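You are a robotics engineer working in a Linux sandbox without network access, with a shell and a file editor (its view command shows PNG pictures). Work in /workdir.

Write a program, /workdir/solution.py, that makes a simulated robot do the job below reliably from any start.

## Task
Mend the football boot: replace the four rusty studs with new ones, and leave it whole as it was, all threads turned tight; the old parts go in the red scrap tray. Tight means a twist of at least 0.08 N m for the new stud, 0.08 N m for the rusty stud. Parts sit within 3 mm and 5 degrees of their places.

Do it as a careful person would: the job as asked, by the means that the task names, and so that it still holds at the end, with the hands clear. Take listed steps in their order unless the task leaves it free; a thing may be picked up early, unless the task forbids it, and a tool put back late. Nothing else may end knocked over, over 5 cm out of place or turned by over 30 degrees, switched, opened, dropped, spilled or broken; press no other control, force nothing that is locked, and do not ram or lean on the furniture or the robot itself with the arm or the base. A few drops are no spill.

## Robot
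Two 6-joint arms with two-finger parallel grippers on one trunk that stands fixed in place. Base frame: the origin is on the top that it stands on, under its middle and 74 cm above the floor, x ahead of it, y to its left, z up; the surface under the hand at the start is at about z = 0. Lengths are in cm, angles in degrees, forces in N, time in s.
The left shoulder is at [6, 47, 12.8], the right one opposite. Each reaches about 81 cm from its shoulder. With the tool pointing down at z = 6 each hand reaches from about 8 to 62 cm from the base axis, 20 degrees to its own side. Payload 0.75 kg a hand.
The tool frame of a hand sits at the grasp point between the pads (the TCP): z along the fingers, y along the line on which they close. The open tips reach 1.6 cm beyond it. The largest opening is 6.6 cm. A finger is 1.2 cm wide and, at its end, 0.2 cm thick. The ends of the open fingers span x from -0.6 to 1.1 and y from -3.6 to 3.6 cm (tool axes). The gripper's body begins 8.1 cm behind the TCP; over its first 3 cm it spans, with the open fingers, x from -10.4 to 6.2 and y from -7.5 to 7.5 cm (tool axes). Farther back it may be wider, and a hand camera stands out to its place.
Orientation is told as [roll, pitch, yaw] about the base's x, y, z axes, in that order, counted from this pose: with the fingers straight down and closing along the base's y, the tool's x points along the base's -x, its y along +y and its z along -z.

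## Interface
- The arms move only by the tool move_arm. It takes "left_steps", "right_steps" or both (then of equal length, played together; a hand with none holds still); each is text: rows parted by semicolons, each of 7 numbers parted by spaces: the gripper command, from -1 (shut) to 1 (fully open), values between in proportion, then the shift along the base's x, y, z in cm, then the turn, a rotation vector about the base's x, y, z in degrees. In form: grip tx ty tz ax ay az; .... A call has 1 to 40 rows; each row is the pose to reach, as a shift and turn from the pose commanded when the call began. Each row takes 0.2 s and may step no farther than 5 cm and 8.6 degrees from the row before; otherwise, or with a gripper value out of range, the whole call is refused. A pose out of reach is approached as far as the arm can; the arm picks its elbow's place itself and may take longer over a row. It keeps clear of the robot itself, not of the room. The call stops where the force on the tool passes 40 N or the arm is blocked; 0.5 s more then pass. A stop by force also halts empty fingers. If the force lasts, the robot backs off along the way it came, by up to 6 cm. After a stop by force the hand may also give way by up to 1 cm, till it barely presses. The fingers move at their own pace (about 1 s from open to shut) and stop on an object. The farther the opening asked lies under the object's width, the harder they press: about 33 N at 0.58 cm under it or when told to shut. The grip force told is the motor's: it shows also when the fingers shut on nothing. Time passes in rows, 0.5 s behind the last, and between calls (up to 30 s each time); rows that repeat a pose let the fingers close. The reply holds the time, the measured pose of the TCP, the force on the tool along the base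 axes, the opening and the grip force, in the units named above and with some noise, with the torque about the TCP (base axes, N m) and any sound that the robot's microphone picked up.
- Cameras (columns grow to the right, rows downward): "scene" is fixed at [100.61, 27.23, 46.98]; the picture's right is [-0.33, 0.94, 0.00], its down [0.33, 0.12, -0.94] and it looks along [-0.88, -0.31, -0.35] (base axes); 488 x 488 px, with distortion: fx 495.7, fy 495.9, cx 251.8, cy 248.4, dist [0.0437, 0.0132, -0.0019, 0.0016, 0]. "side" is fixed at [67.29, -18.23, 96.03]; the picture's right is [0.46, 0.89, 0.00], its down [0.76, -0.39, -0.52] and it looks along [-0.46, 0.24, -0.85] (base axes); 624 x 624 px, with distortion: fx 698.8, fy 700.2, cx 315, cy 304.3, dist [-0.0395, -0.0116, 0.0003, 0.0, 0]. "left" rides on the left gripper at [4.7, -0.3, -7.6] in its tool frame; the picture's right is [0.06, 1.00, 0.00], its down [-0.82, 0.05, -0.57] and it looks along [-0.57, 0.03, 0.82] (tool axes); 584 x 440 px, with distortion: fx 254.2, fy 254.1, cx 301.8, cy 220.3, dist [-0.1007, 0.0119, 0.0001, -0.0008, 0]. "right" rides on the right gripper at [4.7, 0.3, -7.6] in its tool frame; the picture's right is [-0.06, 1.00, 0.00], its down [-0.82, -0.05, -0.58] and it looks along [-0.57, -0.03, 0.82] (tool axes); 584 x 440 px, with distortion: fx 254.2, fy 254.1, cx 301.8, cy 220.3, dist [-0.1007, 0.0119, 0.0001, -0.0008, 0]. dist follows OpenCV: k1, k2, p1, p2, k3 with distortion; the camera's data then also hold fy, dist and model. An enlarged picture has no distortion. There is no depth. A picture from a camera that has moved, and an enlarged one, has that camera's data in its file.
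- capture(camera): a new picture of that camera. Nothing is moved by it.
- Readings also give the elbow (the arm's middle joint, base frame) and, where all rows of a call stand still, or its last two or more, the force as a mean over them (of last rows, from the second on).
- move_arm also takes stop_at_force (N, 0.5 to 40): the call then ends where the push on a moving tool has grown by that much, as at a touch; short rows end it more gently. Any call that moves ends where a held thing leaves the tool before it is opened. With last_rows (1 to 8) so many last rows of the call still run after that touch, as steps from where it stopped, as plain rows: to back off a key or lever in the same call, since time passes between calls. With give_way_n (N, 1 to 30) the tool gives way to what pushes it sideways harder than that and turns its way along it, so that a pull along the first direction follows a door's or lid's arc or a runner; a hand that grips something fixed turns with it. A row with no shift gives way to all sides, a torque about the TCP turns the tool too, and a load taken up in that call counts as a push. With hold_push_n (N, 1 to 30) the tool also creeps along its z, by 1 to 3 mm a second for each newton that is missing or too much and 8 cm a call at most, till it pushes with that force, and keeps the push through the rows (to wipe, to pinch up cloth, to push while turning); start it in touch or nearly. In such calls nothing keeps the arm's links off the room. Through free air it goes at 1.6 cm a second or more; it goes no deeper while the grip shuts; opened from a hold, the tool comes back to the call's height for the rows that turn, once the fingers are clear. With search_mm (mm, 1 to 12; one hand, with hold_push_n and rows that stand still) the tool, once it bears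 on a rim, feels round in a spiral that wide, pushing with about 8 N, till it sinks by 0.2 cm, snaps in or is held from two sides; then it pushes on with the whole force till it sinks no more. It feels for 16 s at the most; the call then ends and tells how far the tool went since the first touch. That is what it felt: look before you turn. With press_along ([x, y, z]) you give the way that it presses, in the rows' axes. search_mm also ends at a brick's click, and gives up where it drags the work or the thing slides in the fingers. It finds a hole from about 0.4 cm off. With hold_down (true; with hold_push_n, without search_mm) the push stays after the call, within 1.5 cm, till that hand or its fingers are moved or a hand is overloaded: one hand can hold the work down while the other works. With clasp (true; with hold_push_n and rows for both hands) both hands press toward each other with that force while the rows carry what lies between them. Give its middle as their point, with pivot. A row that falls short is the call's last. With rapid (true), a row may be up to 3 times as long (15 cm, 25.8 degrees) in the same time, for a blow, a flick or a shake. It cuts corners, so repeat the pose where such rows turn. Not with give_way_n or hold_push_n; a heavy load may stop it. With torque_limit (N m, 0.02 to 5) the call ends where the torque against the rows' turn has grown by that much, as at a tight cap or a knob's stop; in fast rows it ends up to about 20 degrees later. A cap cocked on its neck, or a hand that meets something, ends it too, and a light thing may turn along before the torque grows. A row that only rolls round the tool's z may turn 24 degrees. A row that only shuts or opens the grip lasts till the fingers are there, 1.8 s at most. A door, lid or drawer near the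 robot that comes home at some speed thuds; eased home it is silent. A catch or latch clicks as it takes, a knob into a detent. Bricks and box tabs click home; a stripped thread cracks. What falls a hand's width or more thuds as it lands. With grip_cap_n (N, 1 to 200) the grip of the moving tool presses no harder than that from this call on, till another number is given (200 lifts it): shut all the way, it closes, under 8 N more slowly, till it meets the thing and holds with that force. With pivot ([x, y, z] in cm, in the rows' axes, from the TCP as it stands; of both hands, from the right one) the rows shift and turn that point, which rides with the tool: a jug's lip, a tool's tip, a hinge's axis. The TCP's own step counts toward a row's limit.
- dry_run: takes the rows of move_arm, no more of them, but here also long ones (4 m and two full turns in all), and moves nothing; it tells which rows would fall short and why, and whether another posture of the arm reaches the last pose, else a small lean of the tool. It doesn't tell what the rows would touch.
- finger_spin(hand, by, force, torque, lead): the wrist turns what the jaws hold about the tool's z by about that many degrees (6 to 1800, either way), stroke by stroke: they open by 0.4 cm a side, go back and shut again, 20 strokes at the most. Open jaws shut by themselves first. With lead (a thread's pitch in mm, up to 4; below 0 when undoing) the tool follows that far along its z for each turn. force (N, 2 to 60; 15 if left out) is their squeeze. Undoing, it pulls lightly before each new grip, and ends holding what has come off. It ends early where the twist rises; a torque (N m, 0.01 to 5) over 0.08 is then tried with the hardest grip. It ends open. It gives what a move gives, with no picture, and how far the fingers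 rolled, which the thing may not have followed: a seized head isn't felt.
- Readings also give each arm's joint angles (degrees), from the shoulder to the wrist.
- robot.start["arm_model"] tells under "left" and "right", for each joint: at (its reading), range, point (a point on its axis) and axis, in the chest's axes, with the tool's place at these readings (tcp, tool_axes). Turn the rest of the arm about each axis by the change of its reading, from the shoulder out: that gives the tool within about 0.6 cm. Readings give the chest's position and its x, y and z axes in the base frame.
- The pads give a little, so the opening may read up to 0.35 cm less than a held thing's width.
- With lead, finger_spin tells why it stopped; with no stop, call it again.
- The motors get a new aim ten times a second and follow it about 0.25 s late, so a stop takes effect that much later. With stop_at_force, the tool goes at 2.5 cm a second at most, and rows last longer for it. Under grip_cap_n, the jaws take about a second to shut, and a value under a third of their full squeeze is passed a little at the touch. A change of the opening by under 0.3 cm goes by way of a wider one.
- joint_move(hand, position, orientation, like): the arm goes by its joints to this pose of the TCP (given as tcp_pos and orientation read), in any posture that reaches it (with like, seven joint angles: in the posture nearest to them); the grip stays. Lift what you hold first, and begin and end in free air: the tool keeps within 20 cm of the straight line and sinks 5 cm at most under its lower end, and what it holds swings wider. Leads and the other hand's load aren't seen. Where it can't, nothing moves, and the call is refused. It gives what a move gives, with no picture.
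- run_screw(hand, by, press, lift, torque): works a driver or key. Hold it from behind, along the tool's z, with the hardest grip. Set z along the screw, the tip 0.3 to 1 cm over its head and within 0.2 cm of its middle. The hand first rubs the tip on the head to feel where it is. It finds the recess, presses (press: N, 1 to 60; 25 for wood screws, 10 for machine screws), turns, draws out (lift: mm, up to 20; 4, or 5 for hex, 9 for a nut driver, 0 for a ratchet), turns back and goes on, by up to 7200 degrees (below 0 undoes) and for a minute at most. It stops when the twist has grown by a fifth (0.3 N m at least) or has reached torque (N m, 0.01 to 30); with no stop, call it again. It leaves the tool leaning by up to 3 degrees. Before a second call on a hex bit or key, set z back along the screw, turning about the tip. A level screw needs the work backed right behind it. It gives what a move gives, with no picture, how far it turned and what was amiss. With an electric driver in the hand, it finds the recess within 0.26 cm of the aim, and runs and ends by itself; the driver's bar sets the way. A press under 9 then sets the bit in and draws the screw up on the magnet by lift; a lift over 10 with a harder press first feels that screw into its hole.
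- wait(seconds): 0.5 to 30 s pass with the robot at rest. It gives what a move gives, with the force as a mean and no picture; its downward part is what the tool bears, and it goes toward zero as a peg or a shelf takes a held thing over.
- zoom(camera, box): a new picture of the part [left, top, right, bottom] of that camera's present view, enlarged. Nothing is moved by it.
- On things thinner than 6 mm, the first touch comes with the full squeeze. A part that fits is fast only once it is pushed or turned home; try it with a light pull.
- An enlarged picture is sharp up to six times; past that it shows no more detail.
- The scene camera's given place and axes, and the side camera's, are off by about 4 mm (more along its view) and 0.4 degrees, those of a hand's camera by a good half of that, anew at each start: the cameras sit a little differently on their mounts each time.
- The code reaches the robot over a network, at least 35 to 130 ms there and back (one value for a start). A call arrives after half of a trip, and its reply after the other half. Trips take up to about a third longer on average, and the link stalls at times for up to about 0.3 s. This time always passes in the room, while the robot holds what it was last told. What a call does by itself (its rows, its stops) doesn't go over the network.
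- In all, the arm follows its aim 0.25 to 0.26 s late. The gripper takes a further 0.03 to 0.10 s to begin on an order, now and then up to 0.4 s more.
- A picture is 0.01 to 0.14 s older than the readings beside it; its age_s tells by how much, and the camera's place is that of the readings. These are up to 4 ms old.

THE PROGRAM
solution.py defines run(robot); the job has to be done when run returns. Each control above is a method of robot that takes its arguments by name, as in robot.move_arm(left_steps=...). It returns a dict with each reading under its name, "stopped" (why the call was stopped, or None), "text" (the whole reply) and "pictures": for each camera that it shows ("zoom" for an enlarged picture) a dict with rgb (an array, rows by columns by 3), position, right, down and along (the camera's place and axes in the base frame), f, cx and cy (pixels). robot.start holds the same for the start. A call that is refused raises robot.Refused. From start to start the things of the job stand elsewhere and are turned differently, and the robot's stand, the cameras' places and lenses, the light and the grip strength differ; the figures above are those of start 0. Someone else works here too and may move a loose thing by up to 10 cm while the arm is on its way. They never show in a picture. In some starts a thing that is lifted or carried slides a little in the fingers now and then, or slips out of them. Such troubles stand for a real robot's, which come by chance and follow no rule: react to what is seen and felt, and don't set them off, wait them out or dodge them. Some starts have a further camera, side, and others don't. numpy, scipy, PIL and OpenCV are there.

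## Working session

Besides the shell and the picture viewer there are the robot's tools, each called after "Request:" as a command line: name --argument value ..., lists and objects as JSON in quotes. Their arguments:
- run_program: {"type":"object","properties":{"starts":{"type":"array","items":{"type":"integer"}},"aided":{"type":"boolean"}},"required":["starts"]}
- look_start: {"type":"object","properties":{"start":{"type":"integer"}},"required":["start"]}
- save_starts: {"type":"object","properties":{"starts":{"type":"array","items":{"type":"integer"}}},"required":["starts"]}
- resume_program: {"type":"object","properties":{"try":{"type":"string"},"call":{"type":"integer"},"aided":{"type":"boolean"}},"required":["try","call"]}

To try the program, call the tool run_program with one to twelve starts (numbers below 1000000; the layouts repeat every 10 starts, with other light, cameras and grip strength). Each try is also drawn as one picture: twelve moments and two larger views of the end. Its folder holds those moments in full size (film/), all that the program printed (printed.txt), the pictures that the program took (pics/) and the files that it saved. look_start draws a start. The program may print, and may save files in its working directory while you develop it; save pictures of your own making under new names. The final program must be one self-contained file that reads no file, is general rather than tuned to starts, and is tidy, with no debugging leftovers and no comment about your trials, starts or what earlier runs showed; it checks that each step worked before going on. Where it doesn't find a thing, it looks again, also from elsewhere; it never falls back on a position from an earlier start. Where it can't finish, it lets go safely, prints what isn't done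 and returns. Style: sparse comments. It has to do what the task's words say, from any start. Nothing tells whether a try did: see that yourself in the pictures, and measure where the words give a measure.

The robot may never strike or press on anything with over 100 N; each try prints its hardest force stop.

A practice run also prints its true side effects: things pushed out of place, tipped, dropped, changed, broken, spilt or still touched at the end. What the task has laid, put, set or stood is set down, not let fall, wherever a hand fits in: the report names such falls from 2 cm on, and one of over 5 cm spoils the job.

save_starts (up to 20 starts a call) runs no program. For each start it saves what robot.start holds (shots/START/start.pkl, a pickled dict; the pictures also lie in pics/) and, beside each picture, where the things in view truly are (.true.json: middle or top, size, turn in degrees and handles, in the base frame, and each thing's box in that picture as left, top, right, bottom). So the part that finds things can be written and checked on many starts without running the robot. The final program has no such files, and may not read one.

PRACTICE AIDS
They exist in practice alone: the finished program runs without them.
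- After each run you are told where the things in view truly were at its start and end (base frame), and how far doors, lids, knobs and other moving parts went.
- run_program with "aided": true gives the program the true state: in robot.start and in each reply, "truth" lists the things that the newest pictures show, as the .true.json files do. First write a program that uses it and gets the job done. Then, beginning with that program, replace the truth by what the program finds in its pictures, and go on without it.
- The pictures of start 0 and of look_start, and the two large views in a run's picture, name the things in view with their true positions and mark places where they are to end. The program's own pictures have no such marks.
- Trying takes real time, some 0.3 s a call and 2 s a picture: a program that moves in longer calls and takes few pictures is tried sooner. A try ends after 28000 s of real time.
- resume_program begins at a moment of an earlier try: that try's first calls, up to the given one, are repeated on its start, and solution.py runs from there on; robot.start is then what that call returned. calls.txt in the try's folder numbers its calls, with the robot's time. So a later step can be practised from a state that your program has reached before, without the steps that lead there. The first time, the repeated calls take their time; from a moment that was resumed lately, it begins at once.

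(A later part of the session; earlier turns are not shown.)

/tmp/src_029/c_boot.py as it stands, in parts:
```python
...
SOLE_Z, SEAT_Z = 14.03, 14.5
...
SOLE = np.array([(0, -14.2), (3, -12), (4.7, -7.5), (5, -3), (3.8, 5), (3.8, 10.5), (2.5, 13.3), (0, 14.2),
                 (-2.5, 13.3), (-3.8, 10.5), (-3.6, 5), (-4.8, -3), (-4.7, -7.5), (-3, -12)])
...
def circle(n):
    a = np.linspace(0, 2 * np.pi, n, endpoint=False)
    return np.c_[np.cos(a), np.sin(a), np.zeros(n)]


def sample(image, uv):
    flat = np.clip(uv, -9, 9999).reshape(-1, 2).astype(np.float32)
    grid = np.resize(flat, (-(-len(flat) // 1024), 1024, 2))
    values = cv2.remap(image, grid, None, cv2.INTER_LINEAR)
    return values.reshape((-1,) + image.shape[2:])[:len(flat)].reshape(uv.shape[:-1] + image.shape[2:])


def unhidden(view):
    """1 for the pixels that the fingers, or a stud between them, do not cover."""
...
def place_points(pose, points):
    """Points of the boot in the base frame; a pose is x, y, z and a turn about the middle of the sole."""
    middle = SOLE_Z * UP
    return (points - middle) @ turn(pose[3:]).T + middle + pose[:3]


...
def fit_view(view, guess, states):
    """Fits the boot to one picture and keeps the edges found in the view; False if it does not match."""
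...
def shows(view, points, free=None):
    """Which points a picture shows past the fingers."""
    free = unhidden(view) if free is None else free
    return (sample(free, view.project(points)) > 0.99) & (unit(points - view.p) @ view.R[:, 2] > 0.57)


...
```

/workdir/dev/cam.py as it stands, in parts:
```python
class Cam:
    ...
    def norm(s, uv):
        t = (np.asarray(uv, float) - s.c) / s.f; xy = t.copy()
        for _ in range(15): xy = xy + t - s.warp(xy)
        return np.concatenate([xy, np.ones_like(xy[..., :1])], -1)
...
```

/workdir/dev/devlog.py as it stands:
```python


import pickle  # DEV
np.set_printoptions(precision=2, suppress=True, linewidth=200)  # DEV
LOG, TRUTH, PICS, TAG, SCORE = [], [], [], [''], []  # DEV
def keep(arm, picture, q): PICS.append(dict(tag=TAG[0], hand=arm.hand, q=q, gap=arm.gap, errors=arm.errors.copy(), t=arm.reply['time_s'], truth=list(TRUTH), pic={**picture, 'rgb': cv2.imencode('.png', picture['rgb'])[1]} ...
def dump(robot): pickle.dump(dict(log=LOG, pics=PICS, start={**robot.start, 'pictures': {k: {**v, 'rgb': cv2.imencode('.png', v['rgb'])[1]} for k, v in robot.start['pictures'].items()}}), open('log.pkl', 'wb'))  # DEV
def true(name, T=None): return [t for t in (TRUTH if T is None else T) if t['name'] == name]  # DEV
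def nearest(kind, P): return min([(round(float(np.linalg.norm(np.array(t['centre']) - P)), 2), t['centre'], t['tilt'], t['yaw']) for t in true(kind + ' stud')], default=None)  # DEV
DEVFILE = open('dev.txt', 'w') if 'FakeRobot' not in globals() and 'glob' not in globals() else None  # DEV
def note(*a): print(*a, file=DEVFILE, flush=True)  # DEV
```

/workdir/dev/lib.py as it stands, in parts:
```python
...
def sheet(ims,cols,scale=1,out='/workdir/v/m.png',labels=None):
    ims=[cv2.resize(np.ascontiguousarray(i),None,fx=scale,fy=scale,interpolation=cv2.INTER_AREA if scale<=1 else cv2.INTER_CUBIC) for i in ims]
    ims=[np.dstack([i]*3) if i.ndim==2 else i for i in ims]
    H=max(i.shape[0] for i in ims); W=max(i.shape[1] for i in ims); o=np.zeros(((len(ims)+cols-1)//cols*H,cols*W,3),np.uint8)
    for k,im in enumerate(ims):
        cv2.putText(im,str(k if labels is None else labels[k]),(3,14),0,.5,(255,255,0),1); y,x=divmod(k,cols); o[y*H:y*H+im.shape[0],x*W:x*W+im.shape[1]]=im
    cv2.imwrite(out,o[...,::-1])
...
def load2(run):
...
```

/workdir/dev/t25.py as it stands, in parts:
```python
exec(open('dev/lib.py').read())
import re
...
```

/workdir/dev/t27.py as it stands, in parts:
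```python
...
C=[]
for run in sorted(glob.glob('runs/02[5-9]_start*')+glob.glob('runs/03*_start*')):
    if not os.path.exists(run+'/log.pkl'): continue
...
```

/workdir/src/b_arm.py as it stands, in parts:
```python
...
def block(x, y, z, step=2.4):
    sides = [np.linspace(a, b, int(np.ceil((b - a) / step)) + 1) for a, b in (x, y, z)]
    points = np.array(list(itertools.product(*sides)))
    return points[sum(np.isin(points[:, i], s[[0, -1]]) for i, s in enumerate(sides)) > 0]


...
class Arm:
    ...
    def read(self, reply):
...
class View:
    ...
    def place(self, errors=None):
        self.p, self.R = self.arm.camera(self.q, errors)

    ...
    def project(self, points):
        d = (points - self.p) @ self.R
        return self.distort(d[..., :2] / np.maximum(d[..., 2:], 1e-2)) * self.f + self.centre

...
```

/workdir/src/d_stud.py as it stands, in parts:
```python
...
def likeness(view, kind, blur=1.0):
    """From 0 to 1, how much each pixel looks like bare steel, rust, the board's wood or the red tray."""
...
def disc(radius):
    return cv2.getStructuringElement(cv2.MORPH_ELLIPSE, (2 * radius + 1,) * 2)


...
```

```bash
cd /workdir; for s in 67 68 69 71; do echo == $s; grep -E -A1 "fallen" runs/031_start$s/dev.txt | grep -v "^--\|^STEP" | sed -E 's/np.float64//g; s/array//g' | cut -c1-250;  grep DROP runs/031_start$s/dev.txt; done
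```

```text
== 67
  fallen [('rusty', ([28.22, -1.77, 14.93]), (1.08, [28.8, -2.6, 15.3], 0, 119.0))] [('peak', 0.41)] []
     gap 1.62 [ 0.1  -0.06  0.  ] 32.8
  fallen []  []
  fallen []  []
  fallen []  []
  fallen []  []
  fallen [('new', ([35.2 , -2.66, 14.93]), (8.31, [29.0, -8.2, 15.1], 0, -90.0))] [('peak', 0.39)] []
     gap 1.94 [-0.27  0.03 -0.29] 32.9
  fallen []  []
  fallen [('rusty', ([33.16, -4.15, 14.93]), (0.73, [33.8, -4.5, 14.9], 0, 98.0))] [('peak', 0.86)] [('rusty stud', [33.8, -4.5, 14.9])]
     gap 1.63 [-0.01  0.06 -0.21] 32.8
  fallen []  []
  fallen [('new', ([31.03,  2.58, 14.93]), (0.56, [31.3, 2.1, 15.0], 112, 45.0))] [('peak', 0.44)] [('new stud', [31.3, 2.1, 15.0])]
     gap 1.72 [-0.04  0.03  0.09] 33.4
  fallen []  []
DROP right Load(kind='rusty', pitch=0) [28.2 -2.2 17.4] 360.9
DROP right Load(kind='rusty', pitch=0) [34.9 -2.2 19.6] 546.1
DROP right Load(kind='rusty', pitch=0) [33.3 -4.1 19.9] 934.7
DROP left Load(kind='new', pitch=np.int64(0)) [32.5  2.1 20.3] 1110.6
== 68
  fallen [('rusty', ([34.75,  1.38, 14.93]), (0.26, [34.5, 1.3, 14.9], 0, 120.0))] [('peak', 0.9)] [('rusty stud', [34.5, 1.3, 14.9])]
     gap 1.63 [ 0.02 -0.01 -0.05] 32.8
  fallen [('new', ([ 32.27, -13.52,  14.93]), (6.25, [29.0, -8.2, 15.1], 0, -90.0))] [('peak', 0.38)] []
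     gap 0.0 [ 0.02  0.01 -0.08] 25.9
  fallen []  []
  fallen []  []
  fallen []  []
  fallen []  []
  fallen []  []
  fallen []  []
  fallen [('new', ([29.07, -2.14, 14.93]), (6.06, [29.0, -8.2, 15.1], 0, -90.0))] [('peak', 0.36)] []
     gap 1.63 [ 0.08 -0.12 -0.04] 32.6
  fallen []  []
  fallen []  []
DROP left Load(kind='rusty', pitch=0) [34.8  1.3 20.2] 188.5
DROP right Load(kind='rusty', pitch=0) [29.  -2.6 20.1] 468.4
DROP right Load(kind='rusty', pitch=0) [29.3 -8.7 19.6] 916.1
DROP left Load(kind='new', pitch=np.int64(-5)) [28.8 -1.9 21.3] 1182.7
== 69
  fallen [('new', ([ 31.51, -13.49,  14.93]), (5.86, [29.0, -8.2, 15.1], 0, -90.0))] [('peak', 0.37)] []
     gap 0.0 [-0.07 -0.07  0.04] 26.2
  fallen [('new', ([29.29, 10.37, 14.93]), (5.04, [34.3, 9.8, 15.1], 0, -90.0))] [('peak', 0.36)] []
     gap 1.63 [-0.21 -0.34  0.01] 33.4
  fallen [('rusty', ([29.25, 10.69, 14.93]), (0.83, [29.7, 10.1, 15.3], 0, 105.0))] [('peak', 0.49)] []
     gap 1.94 [-0.21 -0.15 -0.04] 33.0
  fallen []  []
  fallen [('rusty', ([29.33, 10.67, 14.93]), (0.77, [29.7, 10.1, 15.3], 0, 105.0))] [('peak', 0.4)] []
     gap 1.63 [-0.15 -0.06  0.06] 32.8
  fallen [('new', ([ 31.5 , -12.91,  14.93]), (5.65, [28.9, -7.9, 15.1], 0, -90.0))] [('peak', 0.38)] []
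     gap 0.0 [-0.05 -0.04  0.02] 25.5
  fallen []  []
DROP left Load(kind='rusty', pitch=0) [29.1  9.9 17.3] 191.3
== 71
  fallen [('new', ([33.73, 10.45, 14.93]), (7.07, [39.3, 14.8, 15.1], 0, -90.0))] [('peak', 0.67)] [('rusty stud', [33.2, 10.3, 14.9])]
     gap 1.62 [0.05 0.   0.03] 32.3
  fallen []  []
  fallen []  []
  fallen []  []
  fallen []  []
  fallen []  []
  fallen [('rusty', ([39.08, 11.86, 14.93]), (0.4, [38.7, 11.9, 14.8], 28, 124.0))] [('peak', 0.83)] [('rusty stud', [38.7, 11.9, 14.8])]
     gap 1.8 [0.02 0.04 0.02] 33.0
  fallen []  []
  fallen []  []
  fallen []  []
  fallen []  []
  fallen [('new', ([37.44, -8.45, 14.93]), (5.8, [39.9, -3.2, 15.1], 0, 109.0))] [('peak', 0.41)] []
     gap 0.0 [ 0.05  0.03 -0.06] 23.0
  fallen []  []
  fallen []  []
DROP left Load(kind='rusty', pitch=0) [34.9 13.7 20.9] 192.4
DROP left Load(kind='rusty', pitch=0) [39.3 11.9 18.1] 787.3
DROP right Load(kind='rusty', pitch=0) [40.2 -3.2 17.1] 1105.4
DROP right Load(kind='rusty', pitch=0) [40.1 -3.2 17.3] 1107.7
```

```bash
cd /workdir && sed -E 's/np.float64//g; s/array//g' runs/031_start71/dev.txt | awk '/DROP left.*34.9 13.7/{f=1} f' | grep -v "hold\|pull\|  tray\|  seat" | head -40 | cut -c1-420
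```

```text
DROP left Load(kind='rusty', pitch=0) [34.9 13.7 20.9] 192.4
TROUBLE test drop
STEP clear_sole [] 198.5
  fallen [('new', ([33.73, 10.45, 14.93]), (7.07, [39.3, 14.8, 15.1], 0, -90.0))] [('peak', 0.67)] [('rusty stud', [33.2, 10.3, 14.9])]
     gap 1.62 [0.05 0.   0.03] 32.3
  set down left [18.  12.   0.9] tilt 0 lean 0 [-0.    0.11  0.1 ] 1.62 234.5
STEP clear_sole [] 237.3
  fallen []  []
STEP scrap [1] 254.6
  count 0  0
  stock [36.35 32.85  1.5 ] [ 41.   -26.25  12.  ] [('new', ([43.76, -3.71]), 0.77), ('new', ([49.63, 12.46]), (1.4)), ('new', ([50.25, 19.03]), (1.4)), ('new', ([47.15, 36.61]), (1.3)), ('new', ([42.37, 33.1 ]), (1.2)), ('rusty', ([18.2 , 12.29]), (1.4))]
  inspect left rusty [18.02 12.16  0.92] tilt 180 -13 match 0.52 [(1.34, 180), (1.19, 0), (1.12, 90), (1.12, 90)] (0.36, [17.7, 12.0, 0.9], 180, -179.0)
  stock [36.35 32.85  1.5 ] [ 40.85 -26.25  12.  ] [('new', ([50.25, 19.03]), (1.4)), ('new', ([47.15, 36.61]), (1.3)), ('new', ([42.37, 33.1 ]), (1.2)), ('new', ([49.63, 13.55]), (1.2)), ('new', ([ 28.54, -55.56]), (0.6))]
TROUBLE no loose rusty stud is to be seen
STEP clear_sole [] 313.1
  fallen []  []
STEP scrap [1] 331.4
  count 0  0
  stock [36.35 32.85  1.5 ] [ 40.85 -26.25  12.  ] [('new', ([ 28.54, -55.56]), (0.6)), ('new', ([42.67, 32.79]), (1.75)), ('new', ([50.25, 18.97]), (1.4)), ('new', ([47.31, 36.55]), (1.4)), ('new', ([49.6 , 12.43]), (1.3)), ('rusty', ([18.24, 12.4 ]), (0.6))]
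  inspect left rusty [18.02 12.16  0.91] tilt 180 5 match 0.51 [(1.29, 180), (1.13, 0), (1.08, 90), (1.03, 90)] (0.35, [17.7, 12.0, 0.9], 180, -179.0)
  stock [36.35 32.85  1.5 ] [ 40.85 -26.25  12.  ] [('new', ([ 28.54, -55.56]), (0.6)), ('new', ([42.67, 32.79]), (1.75)), ('new', ([47.31, 36.55]), (1.4)), ('new', ([49.82, 13.46]), (1.3)), ('new', ([50.62, 19.97]), 0.77), ('new', ([18.21, 12.15]), (0.6))]
TROUBLE no loose rusty stud is to be seen
STEP clear_sole [] 388.2
  fallen []  []
STEP scrap [1] 406.1
  count 0  0
  stock [36.35 32.85  0.  ] [ 40.85 -26.25  12.  ] [('new', ([ 28.54, -55.56]), (0.6)), ('new', ([42.55, 32.98]), (1.3)), ('new', ([49.64, 12.58]), (1.3)), ('new', ([47.38, 36.56]), (1.2)), ('new', ([50.2 , 19.13]), (1.2)), ('rusty', ([18.26, 12.34]), (1.2))]
  inspect left rusty [18.02 12.15  0.96] tilt 180 -14 match 0.51 [(1.3, 180), (1.12, 0), (1.07, 90), (1.07, 90)] (0.36, [17.7, 12.0, 0.9], 180, -179.0)
  stock [36.35 32.85  0.  ] [ 40.85 -26.4   12.  ] [('new', ([ 28.54, -55.56]), (0.6)), ('new', ([42.55, 32.98]), (1.3)), ('new', ([47.38, 36.56]), (1.2)), ('new', ([50.2 , 19.13]), (1.2)), ('new', ([17.97, 12.34]), (0.6)), ('new', ([49.59, 13.59]), 0.77)]
TROUBLE no loose rusty stud is to be seen
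STEP clear_sole [] 460.6
  fallen []  []
STEP scrap [1] 478.4
  count 0  0
  stock [36.35 32.85  1.5 ] [ 40.85 -26.4   12.  ] [('new', ([ 28.54, -55.56]), (0.6)), ('new', ([49.62, 12.32]), (1.4)), ('new', ([50.19, 18.88]), (1.4)), ('new', ([47.16, 36.46]), (1.4)), ('new', ([42.44, 32.82]), (1.4)), ('new', ([43.15, -5.63]), (0.6)), ('rusty', ([18.1, 12.3]), (0.7))]
  inspect left rusty [18.02 12.15  0.93] tilt 180 6 match 0.51 [(1.3, 180), (1.13, 0), (1.07, 90), (1.06, 90)] (0.35, [17.7, 12.0, 0.9], 180, -179.0)
  stock [36.35 32.85  1.5 ] [ 40.85 -26.25  12.  ] [('new', ([ 28.54, -55.56]), (0.6)), ('new', ([47.16, 36.46]), (1.4)), ('new', ([42.44, 32.82]), (1.4)), ('new', ([49.7 , 13.65]), (1.3)), ('new', ([50.28, 19.96]), 0.77), ('new', ([ 21.71, -55.91]), 0.77)]
TROUBLE no loose rusty stud is to be seen
STEP clear_sole [] 539.7
  fallen []  []
```

```bash
cd /workdir && sed -E 's/np.float64//g; s/array//g' runs/031_start68/dev.txt | awk '/DROP right.*29.  -2.6/{f=1} f' | grep -v "hold\|pull\|  tray\|  seat" | head -62 | cut -c1-330
```

```text
DROP right Load(kind='rusty', pitch=0) [29.  -2.6 20.1] 468.4
TROUBLE test drop
STEP clear_sole [] 474.5
  fallen []  []
STEP scrap [1] 489.4
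  count 1 [('peak', 0.4)] 1
  stock [31.25 27.9   1.5 ] [ 35.3 -28.2  19.5] [('new', ([44.77, 25.42]), (1.5)), ('new', ([39.91, 35.01]), (1.4)), ('new', ([40.74, 28.58]), (1.4)), ('new', ([39.64, 22.91]), 0.77)]
  stock [31.25 27.9   1.5 ] [ 35.3 -28.2  19.5] [('new', ([44.86, 25.49]), (1.5)), ('new', ([39.27, 23.09]), (1.4)), ('new', ([40.72, 28.55]), (1.3)), ('new', ([40.11, 34.98]), (1.3)), ('new', ([38.22, -9.23]), (1.2)), ('new', ([ 36.8 , -10.66]), 0.77)]
TROUBLE no loose rusty stud is to be seen
STEP clear_sole [] 531.7
  fallen []  []
STEP scrap [1] 549.1
  count 1 [('peak', 0.4)] 1
  stock [31.55 27.6  -1.5 ] [ 35.3 -28.2  19.5] [('new', ([44.86, 25.49]), (1.5)), ('new', ([40.72, 28.55]), (1.3)), ('new', ([40.11, 34.98]), (1.3)), ('new', ([39.62, 23.  ]), 0.77)]
  stock [31.25 27.9   1.5 ] [ 35.3 -28.2  19.5] [('new', ([39.45, 23.11]), (1.75)), ('new', ([44.83, 25.5 ]), (1.4)), ('new', ([40.88, 28.55]), (1.73)), ('new', ([39.93, 34.93]), (1.3)), ('new', ([37.69, -9.61]), 0.77), ('new', ([38.52, -7.94]), (0.6)), ('rusty', ([ 29.82, -22.16]), 0.77)]
  inspect right rusty [ 28.43 -26.     1.4 ] tilt 180 84 match 0.04 [(0.02, 180), (-0.92, 90), (-0.97, 90), (-1.23, 0)] (7.89, [35.5, -29.5, 1.3], 0, -120.0)
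TROUBLE no loose rusty stud is to be seen
STEP clear_sole [] 607.0
  fallen []  []
STEP scrap [1] 624.9
  count 1 [('peak', 0.43)] 1
  stock [31.25 27.9   1.5 ] [ 35.3 -28.2  19.5] [('new', ([39.45, 23.11]), (1.75)), ('new', ([40.88, 28.55]), (1.73)), ('new', ([39.93, 34.93]), (1.3)), ('new', ([44.96, 26.03]), 0.77)]
  stock [31.25 27.9   0.  ] [ 35.3 -28.2  19.5] [('new', ([39.33, 23.1 ]), (1.8)), ('new', ([44.85, 25.41]), (1.5)), ('new', ([40.74, 28.55]), (1.4)), ('new', ([39.83, 35.  ]), (1.3)), ('new', ([38.44, -9.67]), 0.77)]
TROUBLE no loose rusty stud is to be seen
STEP clear_sole [] 669.9
  fallen []  []
STEP scrap [1] 688.2
  count 1 [('peak', 0.43)] 1
  stock [31.25 27.9   0.  ] [ 35.3 -28.2  19.5] [('new', ([39.33, 23.1 ]), (1.8)), ('new', ([44.85, 25.41]), (1.5)), ('new', ([40.74, 28.55]), (1.4)), ('new', ([39.83, 35.  ]), (1.3))]
  stock [31.25 27.9  -1.5 ] [ 35.3 -28.2  19.5] [('new', ([39.47, 23.07]), (1.75)), ('new', ([44.76, 25.45]), (1.4)), ('new', ([39.96, 34.97]), (1.4)), ('new', ([40.75, 28.45]), (1.3)), ('new', ([38.51, -7.74]), 0.77), ('new', ([38.26, -9.43]), 0.77), ('new', ([36.76, -4.8 ]), (0.6))]
TROUBLE no loose rusty stud is to be seen
STEP clear_sole [] 730.3
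  fallen []  []
STEP remove [3] 748.4
  count 1 [('peak', 0.43)] 1
  set down right [ 34.83 -26.88   1.3 ] tilt 0 lean 0 [0.09 0.03 0.04] 1.63 837.5
STEP remove [5] 840.6
DROP right Load(kind='rusty', pitch=0) [29.3 -8.7 19.6] 916.1
TROUBLE test drop
STEP clear_sole [] 921.4
  fallen [('new', ([29.07, -2.14, 14.93]), (6.06, [29.0, -8.2, 15.1], 0, -90.0))] [('peak', 0.36)] []
     gap 1.63 [ 0.08 -0.12 -0.04] 32.6
  set down right [ 14.  -16.    0.9] tilt 0 lean 0 [ 0.03  0.01 -0.58] 1.63 959.7
STEP clear_sole [] 962.4
  fallen []  []
STEP scrap [2] 977.2
  count 2 [('peak', 0.41), ('peak', 0.4)] 2
  stock [31.25 27.9  -1.5 ] [ 35.45 -28.35  19.5 ] [('new', ([39.96, 34.97]), (1.4)), ('new', ([38.51, -7.74]), 0.77), ('new', ([36.76, -4.8 ]), (0.6)), ('new', ([44.96, 26.08]), 0.77), ('new', ([41.1 , 28.55]), 0.77), ('new', ([39.57, 23.09]), 0.77), ('rusty', ([ 14.11, -16.13]), (1.3)), ('rusty', ([ 27.82, -14.23]), (0.6))]
       by hub right [  79.   15.  104.   -5.   80. -108.] [ 76.   1. 121.  -1.  59. -22.] False False
  inspect right rusty [ 12.24 -21.6    2.73] tilt 0 0 match 0.00 [(-0.0, 0), (-0.0, 90), (-0.0, 90), (-0.0, 180)] (9.41, [7.8, -13.5, 0.9], 180, -7.0)
  inspect right rusty [ 27.83 -14.51   0.93] tilt 90 128 match 0.81 [(2.06, 90), (2.04, 90), (2.02, 0), (1.86, 180)] (0.35, [27.5, -14.4, 0.9], 38, 96.0)
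  pick right rusty pitch -35 lean 35 cost 4.8 3.6 shift [-0.03  0.16  0.  ] match 0.71 (0.31, [27.5, -14.4, 0.9], 38, 96.0)
     gap 1.79 [ 0.04 -0.08  0.05] 32.8
       refused right [ 36. -13. 126.  36.  51. -78.] [102.   7. 125. -41.  62. 122.] 1.75
       followed [-0.3 -0.3  0.5  0.7 -0.4 -0.5]
  set down right [ 14.  -16.    0.9] tilt 0 lean 35 [-0.05  0.05 -0.03] 1.75 1063.2
STEP scrap [2] 1065.9
  inspect right rusty [ 14.   -16.     0.74] tilt 0 0 match 0.76 [(2.07, 0), (2.07, 90), (2.05, 90), (1.9, 180)] (0.23, [13.8, -16.1, 0.8], 33, 3.0)
  pick right rusty pitch 0 lean 0 cost 0.3 3.2 shift [-0.04  0.04  0.  ] match 0.83 (0.22, [13.8, -16.1, 0.8], 33, 3.0)
     gap 1.82 [0.   0.03 0.06] 32.9
  count 2 [('peak', 0.41), ('peak', 0.41)] 2
  set down right [ 36.85 -32.31   1.3 ] tilt 0 lean 0 [-0.01  0.   -0.05] 1.82 1101.1
```

```bash
cd /workdir && cat dev/t25.py; cat > dev/t30.py <<'EOF'
exec(open('dev/lib.py').read())
ims=[];lab=[]
for run in sorted(glob.glob('runs/02[5-9]_start*')+glob.glob('runs/03*_start*')):
    if not os.path.exists(run+'/dev.txt') or not any('inspect' in l and 'rusty' in l and (', 180, ' in l or ', 90, ' in l) for l in open(run+'/dev.txt')): continue
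    d,arms,V=load2(run[5:]); seen=set()
    S=[v for v in V if v.tag=='stud']
    for i in range(0,len(S)-2):
        vs=S[i:i+3]
        if vs[2].t-vs[0].t>14: continue
        for t in true('rusty stud',vs[0].truth):
            c=np.array(t['centre'])
            if t['tilt']>45 and c[2]<3 and all(np.linalg.norm(v.project(c)-[v.width/2,v.height/2])<90 for v in vs) and tuple(c.round()) not in seen and len(ims)<48:
                seen.add(tuple(c.round()))
                for v in vs[:2]:
                    v.place(v.errors); e=(likeness(v,'rusty')*255).astype(np.uint8); u=np.int32(v.project(c)); 
                    cut=lambda im: cv2.getRectSubPix(im,(300,300),(float(u[0]),float(u[1])))
                    ims+=[cut(np.clip(v.rgb*1.6,0,255).astype(np.uint8)),cut(e)]; lab+=['%s %d'%(run[14:],t['tilt']),'']
sheet(ims,8,0.62,labels=lab)
EOF
python3 dev/t30.py
```

```text
exec(open('dev/lib.py').read())
import re
for run in sys.argv[1:]:
    d,arms,V=load2(run); S=[v for v in V if v.tag=='stud']; L=[l for l in open(f'runs/{run}/dev.txt') if l.startswith('  inspect')]
    for k,l in enumerate(L):
        m=re.search(r'inspect \w+ (\w+) \[(.*?)\].*\] \(([0-9.]+), \[(.*?)\], (\d+), (\S+)\)',l)
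        if not m or m[1]!='new' or float(m[3])>1.3: continue
        vs=S[3*k:3*k+3]; vs[0].arm.errors=vs[0].errors
        f=fit_stud(vs,'new',np.r_[np.array(m[2].split(),float)[:2],.9]); print(run[-2:],'true',m[5],'fit',f.tilt,LOG[-1][1][:3],'' if abs(f.tilt-int(m[5]))<8 else '<<<<<<')
```

View /workdir/v/m.png

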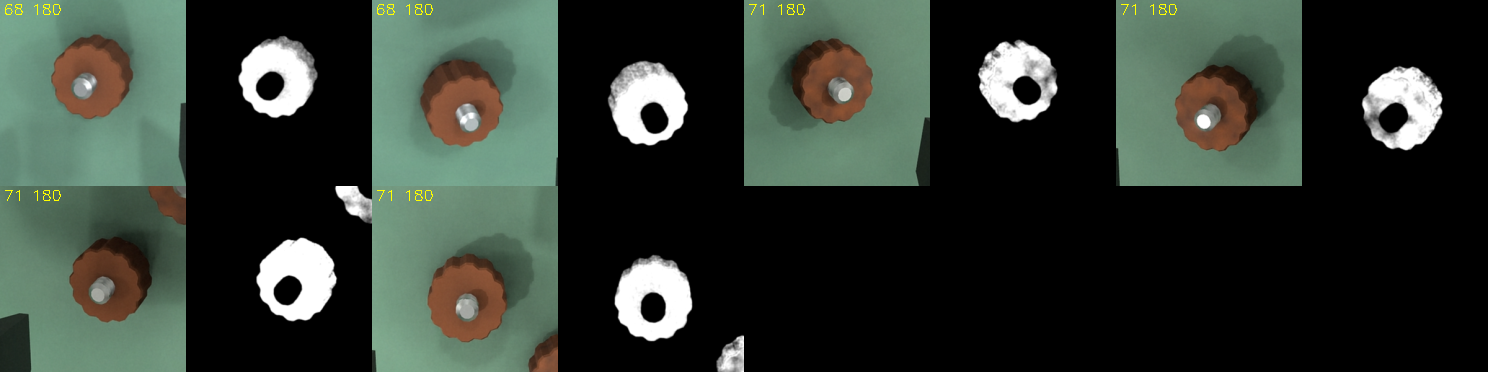

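```bash
cd /workdir && cat > dev/t31.py <<'EOF'
exec(open('dev/lib.py').read())
for run in sorted(glob.glob('runs/02[679]_start*')+glob.glob('runs/03*_start*')):
    if not os.path.exists(run+'/log.pkl'): continue
    d,arms,V=load2(run[5:]); out={}
    for v in V:
        if v.tag not in('stud','survey','tray'): continue
        v.place(v.errors); im=cv2.GaussianBlur(v.rgb.astype(np.float32),(0,0),1)/v.arm.white+0.01; free=unhidden(v)
        r,g,b=np.moveaxis(im,-1,0)
        if v.tag=='stud':
            for t in true('rusty stud',v.truth):
                c=np.array(t['centre'])
                if c[2]<1.2 and np.linalg.norm(v.project(c)-[v.width/2,v.height/2])<90:
                    m=np.zeros(r.shape,np.uint8); cv2.circle(m,tuple(np.int32(v.project(c))),90,1,-1)
                    m=cv2.erode(((r>1.15*g)&(m>0)).astype(np.uint8),disc(4))>0
                    if m.sum()>200: out.setdefault('rust'+v.hand[0],[]).append(np.c_[(r/g)[m],(g/b)[m]])
        if v.tag=='tray':
            m=cv2.erode(((r>1.9*g)&(r>0.15)).astype(np.uint8),disc(3))>0
            out.setdefault('tray',[]).append(np.c_[(r/g)[m],(g/b)[m]])
        if v.tag=='survey' and true('stud board',v.truth):
            t=true('stud board',v.truth)[0]; P=np.r_[t['centre'][:2],1.7]+block((-3,3),(-3,3),(0,0),0.5); ok=shows(v,P,free)
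            c=sample(im,v.project(P))[ok]; c=c[c[:,0]>c[:,1]]
            out.setdefault('wood',[]).append(np.c_[c[:,0]/c[:,1],c[:,1]/c[:,2]])
    print(run[5:], ' | '.join('%s r/g %s g/b %s'%(k,np.percentile(np.vstack(x)[:,0],[10,90]).round(2),np.percentile(np.vstack(x)[:,1],[10,90]).round(2)) for k,x in sorted(out.items()) if len(np.vstack(x))))
EOF
python3 dev/t31.py; grep -h "inspect .* rusty" runs/0{2[5-9],3?}_start*/dev.txt | sed -E 's/.*match ([-0-9.]+) .*\] (\(([0-9.]+),.*|None)/\1 \3/' | awk '{k=($2!="" && $2<1.3)?"true":"false"; print k,$1}' | sort -k1,1 -k2,2n | awk '{a[$1]=a[$1]" "$2} END{for(k in a) print k, substr(a[k],1,300)}'
```

```text
026_start31 rustr r/g [1.55 1.63] g/b [1.34 1.41] | tray r/g [2.2  3.28] g/b [0.99 1.06] | wood r/g [1.14 1.17] g/b [1.25 1.32]
026_start34 rustr r/g [1.55 1.64] g/b [1.35 1.43] | tray r/g [2.08 3.36] g/b [0.98 1.05] | wood r/g [1.14 1.18] g/b [1.26 1.36]
026_start35 rustr r/g [1.58 1.66] g/b [1.35 1.44] | tray r/g [2.33 3.36] g/b [1.01 1.09] | wood r/g [1.15 1.19] g/b [1.25 1.34]
026_start36 rustr r/g [1.56 1.64] g/b [1.36 1.49] | tray r/g [2.41 3.29] g/b [1.   1.08] | wood r/g [1.15 1.19] g/b [1.26 1.36]
026_start37 rustr r/g [1.59 1.65] g/b [1.38 1.51] | tray r/g [2.21 3.55] g/b [0.99 1.09] | wood r/g [1.14 1.18] g/b [1.25 1.33]
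026_start38 rustr r/g [1.57 1.64] g/b [1.38 1.52] | tray r/g [2.23 3.39] g/b [1.01 1.11] | wood r/g [1.14 1.19] g/b [1.27 1.35]
026_start39 rustr r/g [1.58 1.68] g/b [1.33 1.47] | tray r/g [2.21 3.2 ] g/b [0.98 1.06] | wood r/g [1.14 1.18] g/b [1.24 1.33]
026_start44 rustr r/g [1.55 1.65] g/b [1.33 1.41] | tray r/g [2.11 3.32] g/b [0.98 1.04] | wood r/g [1.14 1.18] g/b [1.24 1.32]
027_start40 rustr r/g [1.59 1.69] g/b [1.37 1.53] | tray r/g [2.48 3.7 ] g/b [1.   1.11] | wood r/g [1.15 1.19] g/b [1.26 1.35]
027_start42 rustr r/g [1.56 1.64] g/b [1.33 1.42] | tray r/g [2.23 3.44] g/b [0.99 1.05] | wood r/g [1.14 1.18] g/b [1.24 1.33]
027_start43 rustr r/g [1.55 1.65] g/b [1.31 1.41] | tray r/g [2.35 3.25] g/b [0.98 1.04] | wood r/g [1.05 1.17] g/b [1.1  1.32]
027_start46 rustr r/g [1.58 1.69] g/b [1.36 1.54] | tray r/g [2.58 3.75] g/b [1.  1.1] | wood r/g [1.15 1.19] g/b [1.28 1.36]
027_start47 rustr r/g [1.6  1.67] g/b [1.35 1.47] | tray r/g [2.23 3.78] g/b [0.99 1.08] | wood r/g [1.14 1.18] g/b [1.25 1.32]
027_start49 rustr r/g [1.55 1.63] g/b [1.33 1.4 ] | tray r/g [2.18 3.4 ] g/b [0.99 1.06] | wood r/g [1.14 1.19] g/b [1.26 1.34]
027_start54 rustr r/g [1.54 1.65] g/b [1.35 1.46] | tray r/g [2.09 3.35] g/b [0.99 1.09] | wood r/g [1.14 1.19] g/b [1.28 1.37]
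027_start64 rustr r/g [1.53 1.64] g/b [1.32 1.41] | tray r/g [2.09 3.48] g/b [0.98 1.06] | wood r/g [1.14 1.17] g/b [1.23 1.32]
029_start51 rustl r/g [1.53 1.65] g/b [1.33 1.45] | rustr r/g [1.57 1.66] g/b [1.35 1.46] | tray r/g [2.1  3.52] g/b [0.99 1.1 ] | wood r/g [1.14 1.18] g/b [1.25 1.35]
029_start52 rustr r/g [1.55 1.63] g/b [1.34 1.42] | tray r/g [2.16 3.64] g/b [0.99 1.09] | wood r/g [1.13 1.18] g/b [1.25 1.34]
029_start53 rustr r/g [1.57 1.68] g/b [1.34 1.48] | tray r/g [2.45 3.52] g/b [1.   1.07] | wood r/g [1.14 1.18] g/b [1.25 1.34]
029_start55 rustr r/g [1.51 1.64] g/b [1.31 1.42] | tray r/g [2.24 3.53] g/b [0.99 1.07] | wood r/g [1.13 1.18] g/b [1.24 1.32]
029_start57 rustr r/g [1.57 1.65] g/b [1.33 1.41] | tray r/g [2.15 3.72] g/b [0.98 1.06] | wood r/g [1.14 1.18] g/b [1.25 1.33]
029_start58 rustr r/g [1.57 1.65] g/b [1.32 1.41] | tray r/g [2.08 3.3 ] g/b [0.97 1.02] | wood r/g [1.13 1.17] g/b [1.24 1.32]
031_start67 rustr r/g [1.56 1.67] g/b [1.34 1.48] | tray r/g [2.   3.56] g/b [0.98 1.08] | wood r/g [1.14 1.18] g/b [1.26 1.35]
031_start68 rustl r/g [1.55 1.65] g/b [1.34 1.45] | rustr r/g [1.55 1.64] g/b [1.33 1.41] | tray r/g [2.17 3.54] g/b [0.99 1.07] | wood r/g [1.14 1.18] g/b [1.26 1.35]
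031_start69 rustl r/g [1.55 1.63] g/b [1.32 1.39] | rustr r/g [1.52 1.63] g/b [1.28 1.37] | tray r/g [2.22 3.41] g/b [0.97 1.02] | wood r/g [1.14 1.17] g/b [1.24 1.32]
031_start71 rustl r/g [1.53 1.66] g/b [1.3 1.5] | rustr r/g [1.54 1.64] g/b [1.33 1.44] | tray r/g [2.08 3.43] g/b [0.99 1.1 ] | wood r/g [1.14 1.18] g/b [1.26 1.35]
false  -0.45 -0.39 -0.19 0.00 0.04 0.20 0.66
true  0.47 0.48 0.48 0.51 0.51 0.51 0.51 0.51 0.52 0.52 0.52 0.55 0.57 0.62 0.63 0.63 0.63 0.64 0.65 0.65 0.67 0.67 0.67 0.67 0.68 0.69 0.69 0.70 0.70 0.70 0.71 0.71 0.71 0.71 0.71 0.71 0.71 0.71 0.71 0.72 0.72 0.72 0.72 0.73 0.73 0.73 0.73 0.73 0.74 0.74 0.74 0.74 0.75 0.75 0.75 0.75 0.75 0.76 0.76 0.76
```

```bash
cd /workdir && cat > /tmp/t.py <<'EOF'
exec(open('dev/t26.py').read().split("def disc")[0]); 
def state_at(d,t):
    es=[e for e in d['log'] if e[0]=='state' and e[1]<=t]
    return es[-1][2],es[-1][5]
d,arms,V=load2('031_start68'); vs=[v for v in V if v.tag=='sole'][6:12]; ims=[]
for v in vs:
    boot,st=state_at(d,v.t); v.place(v.errors); fit_view(v,boot,st)
    x,y=np.meshgrid(np.arange(-7,7,.04),np.arange(-16,16,.04),indexing='ij'); P=place_points(v.boot,np.dstack([x,y,np.full_like(x,SOLE_Z)]))
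    im=sample(v.rgb,v.project(P)).copy(); cv2.polylines(im,[np.int32((SOLE[:,::-1]+[16,7])/.04)],True,(255,0,0)); ims.append(im)
sheet(ims,2,1)
EOF
python3 /tmp/t.py
```

```text
(no output)
```

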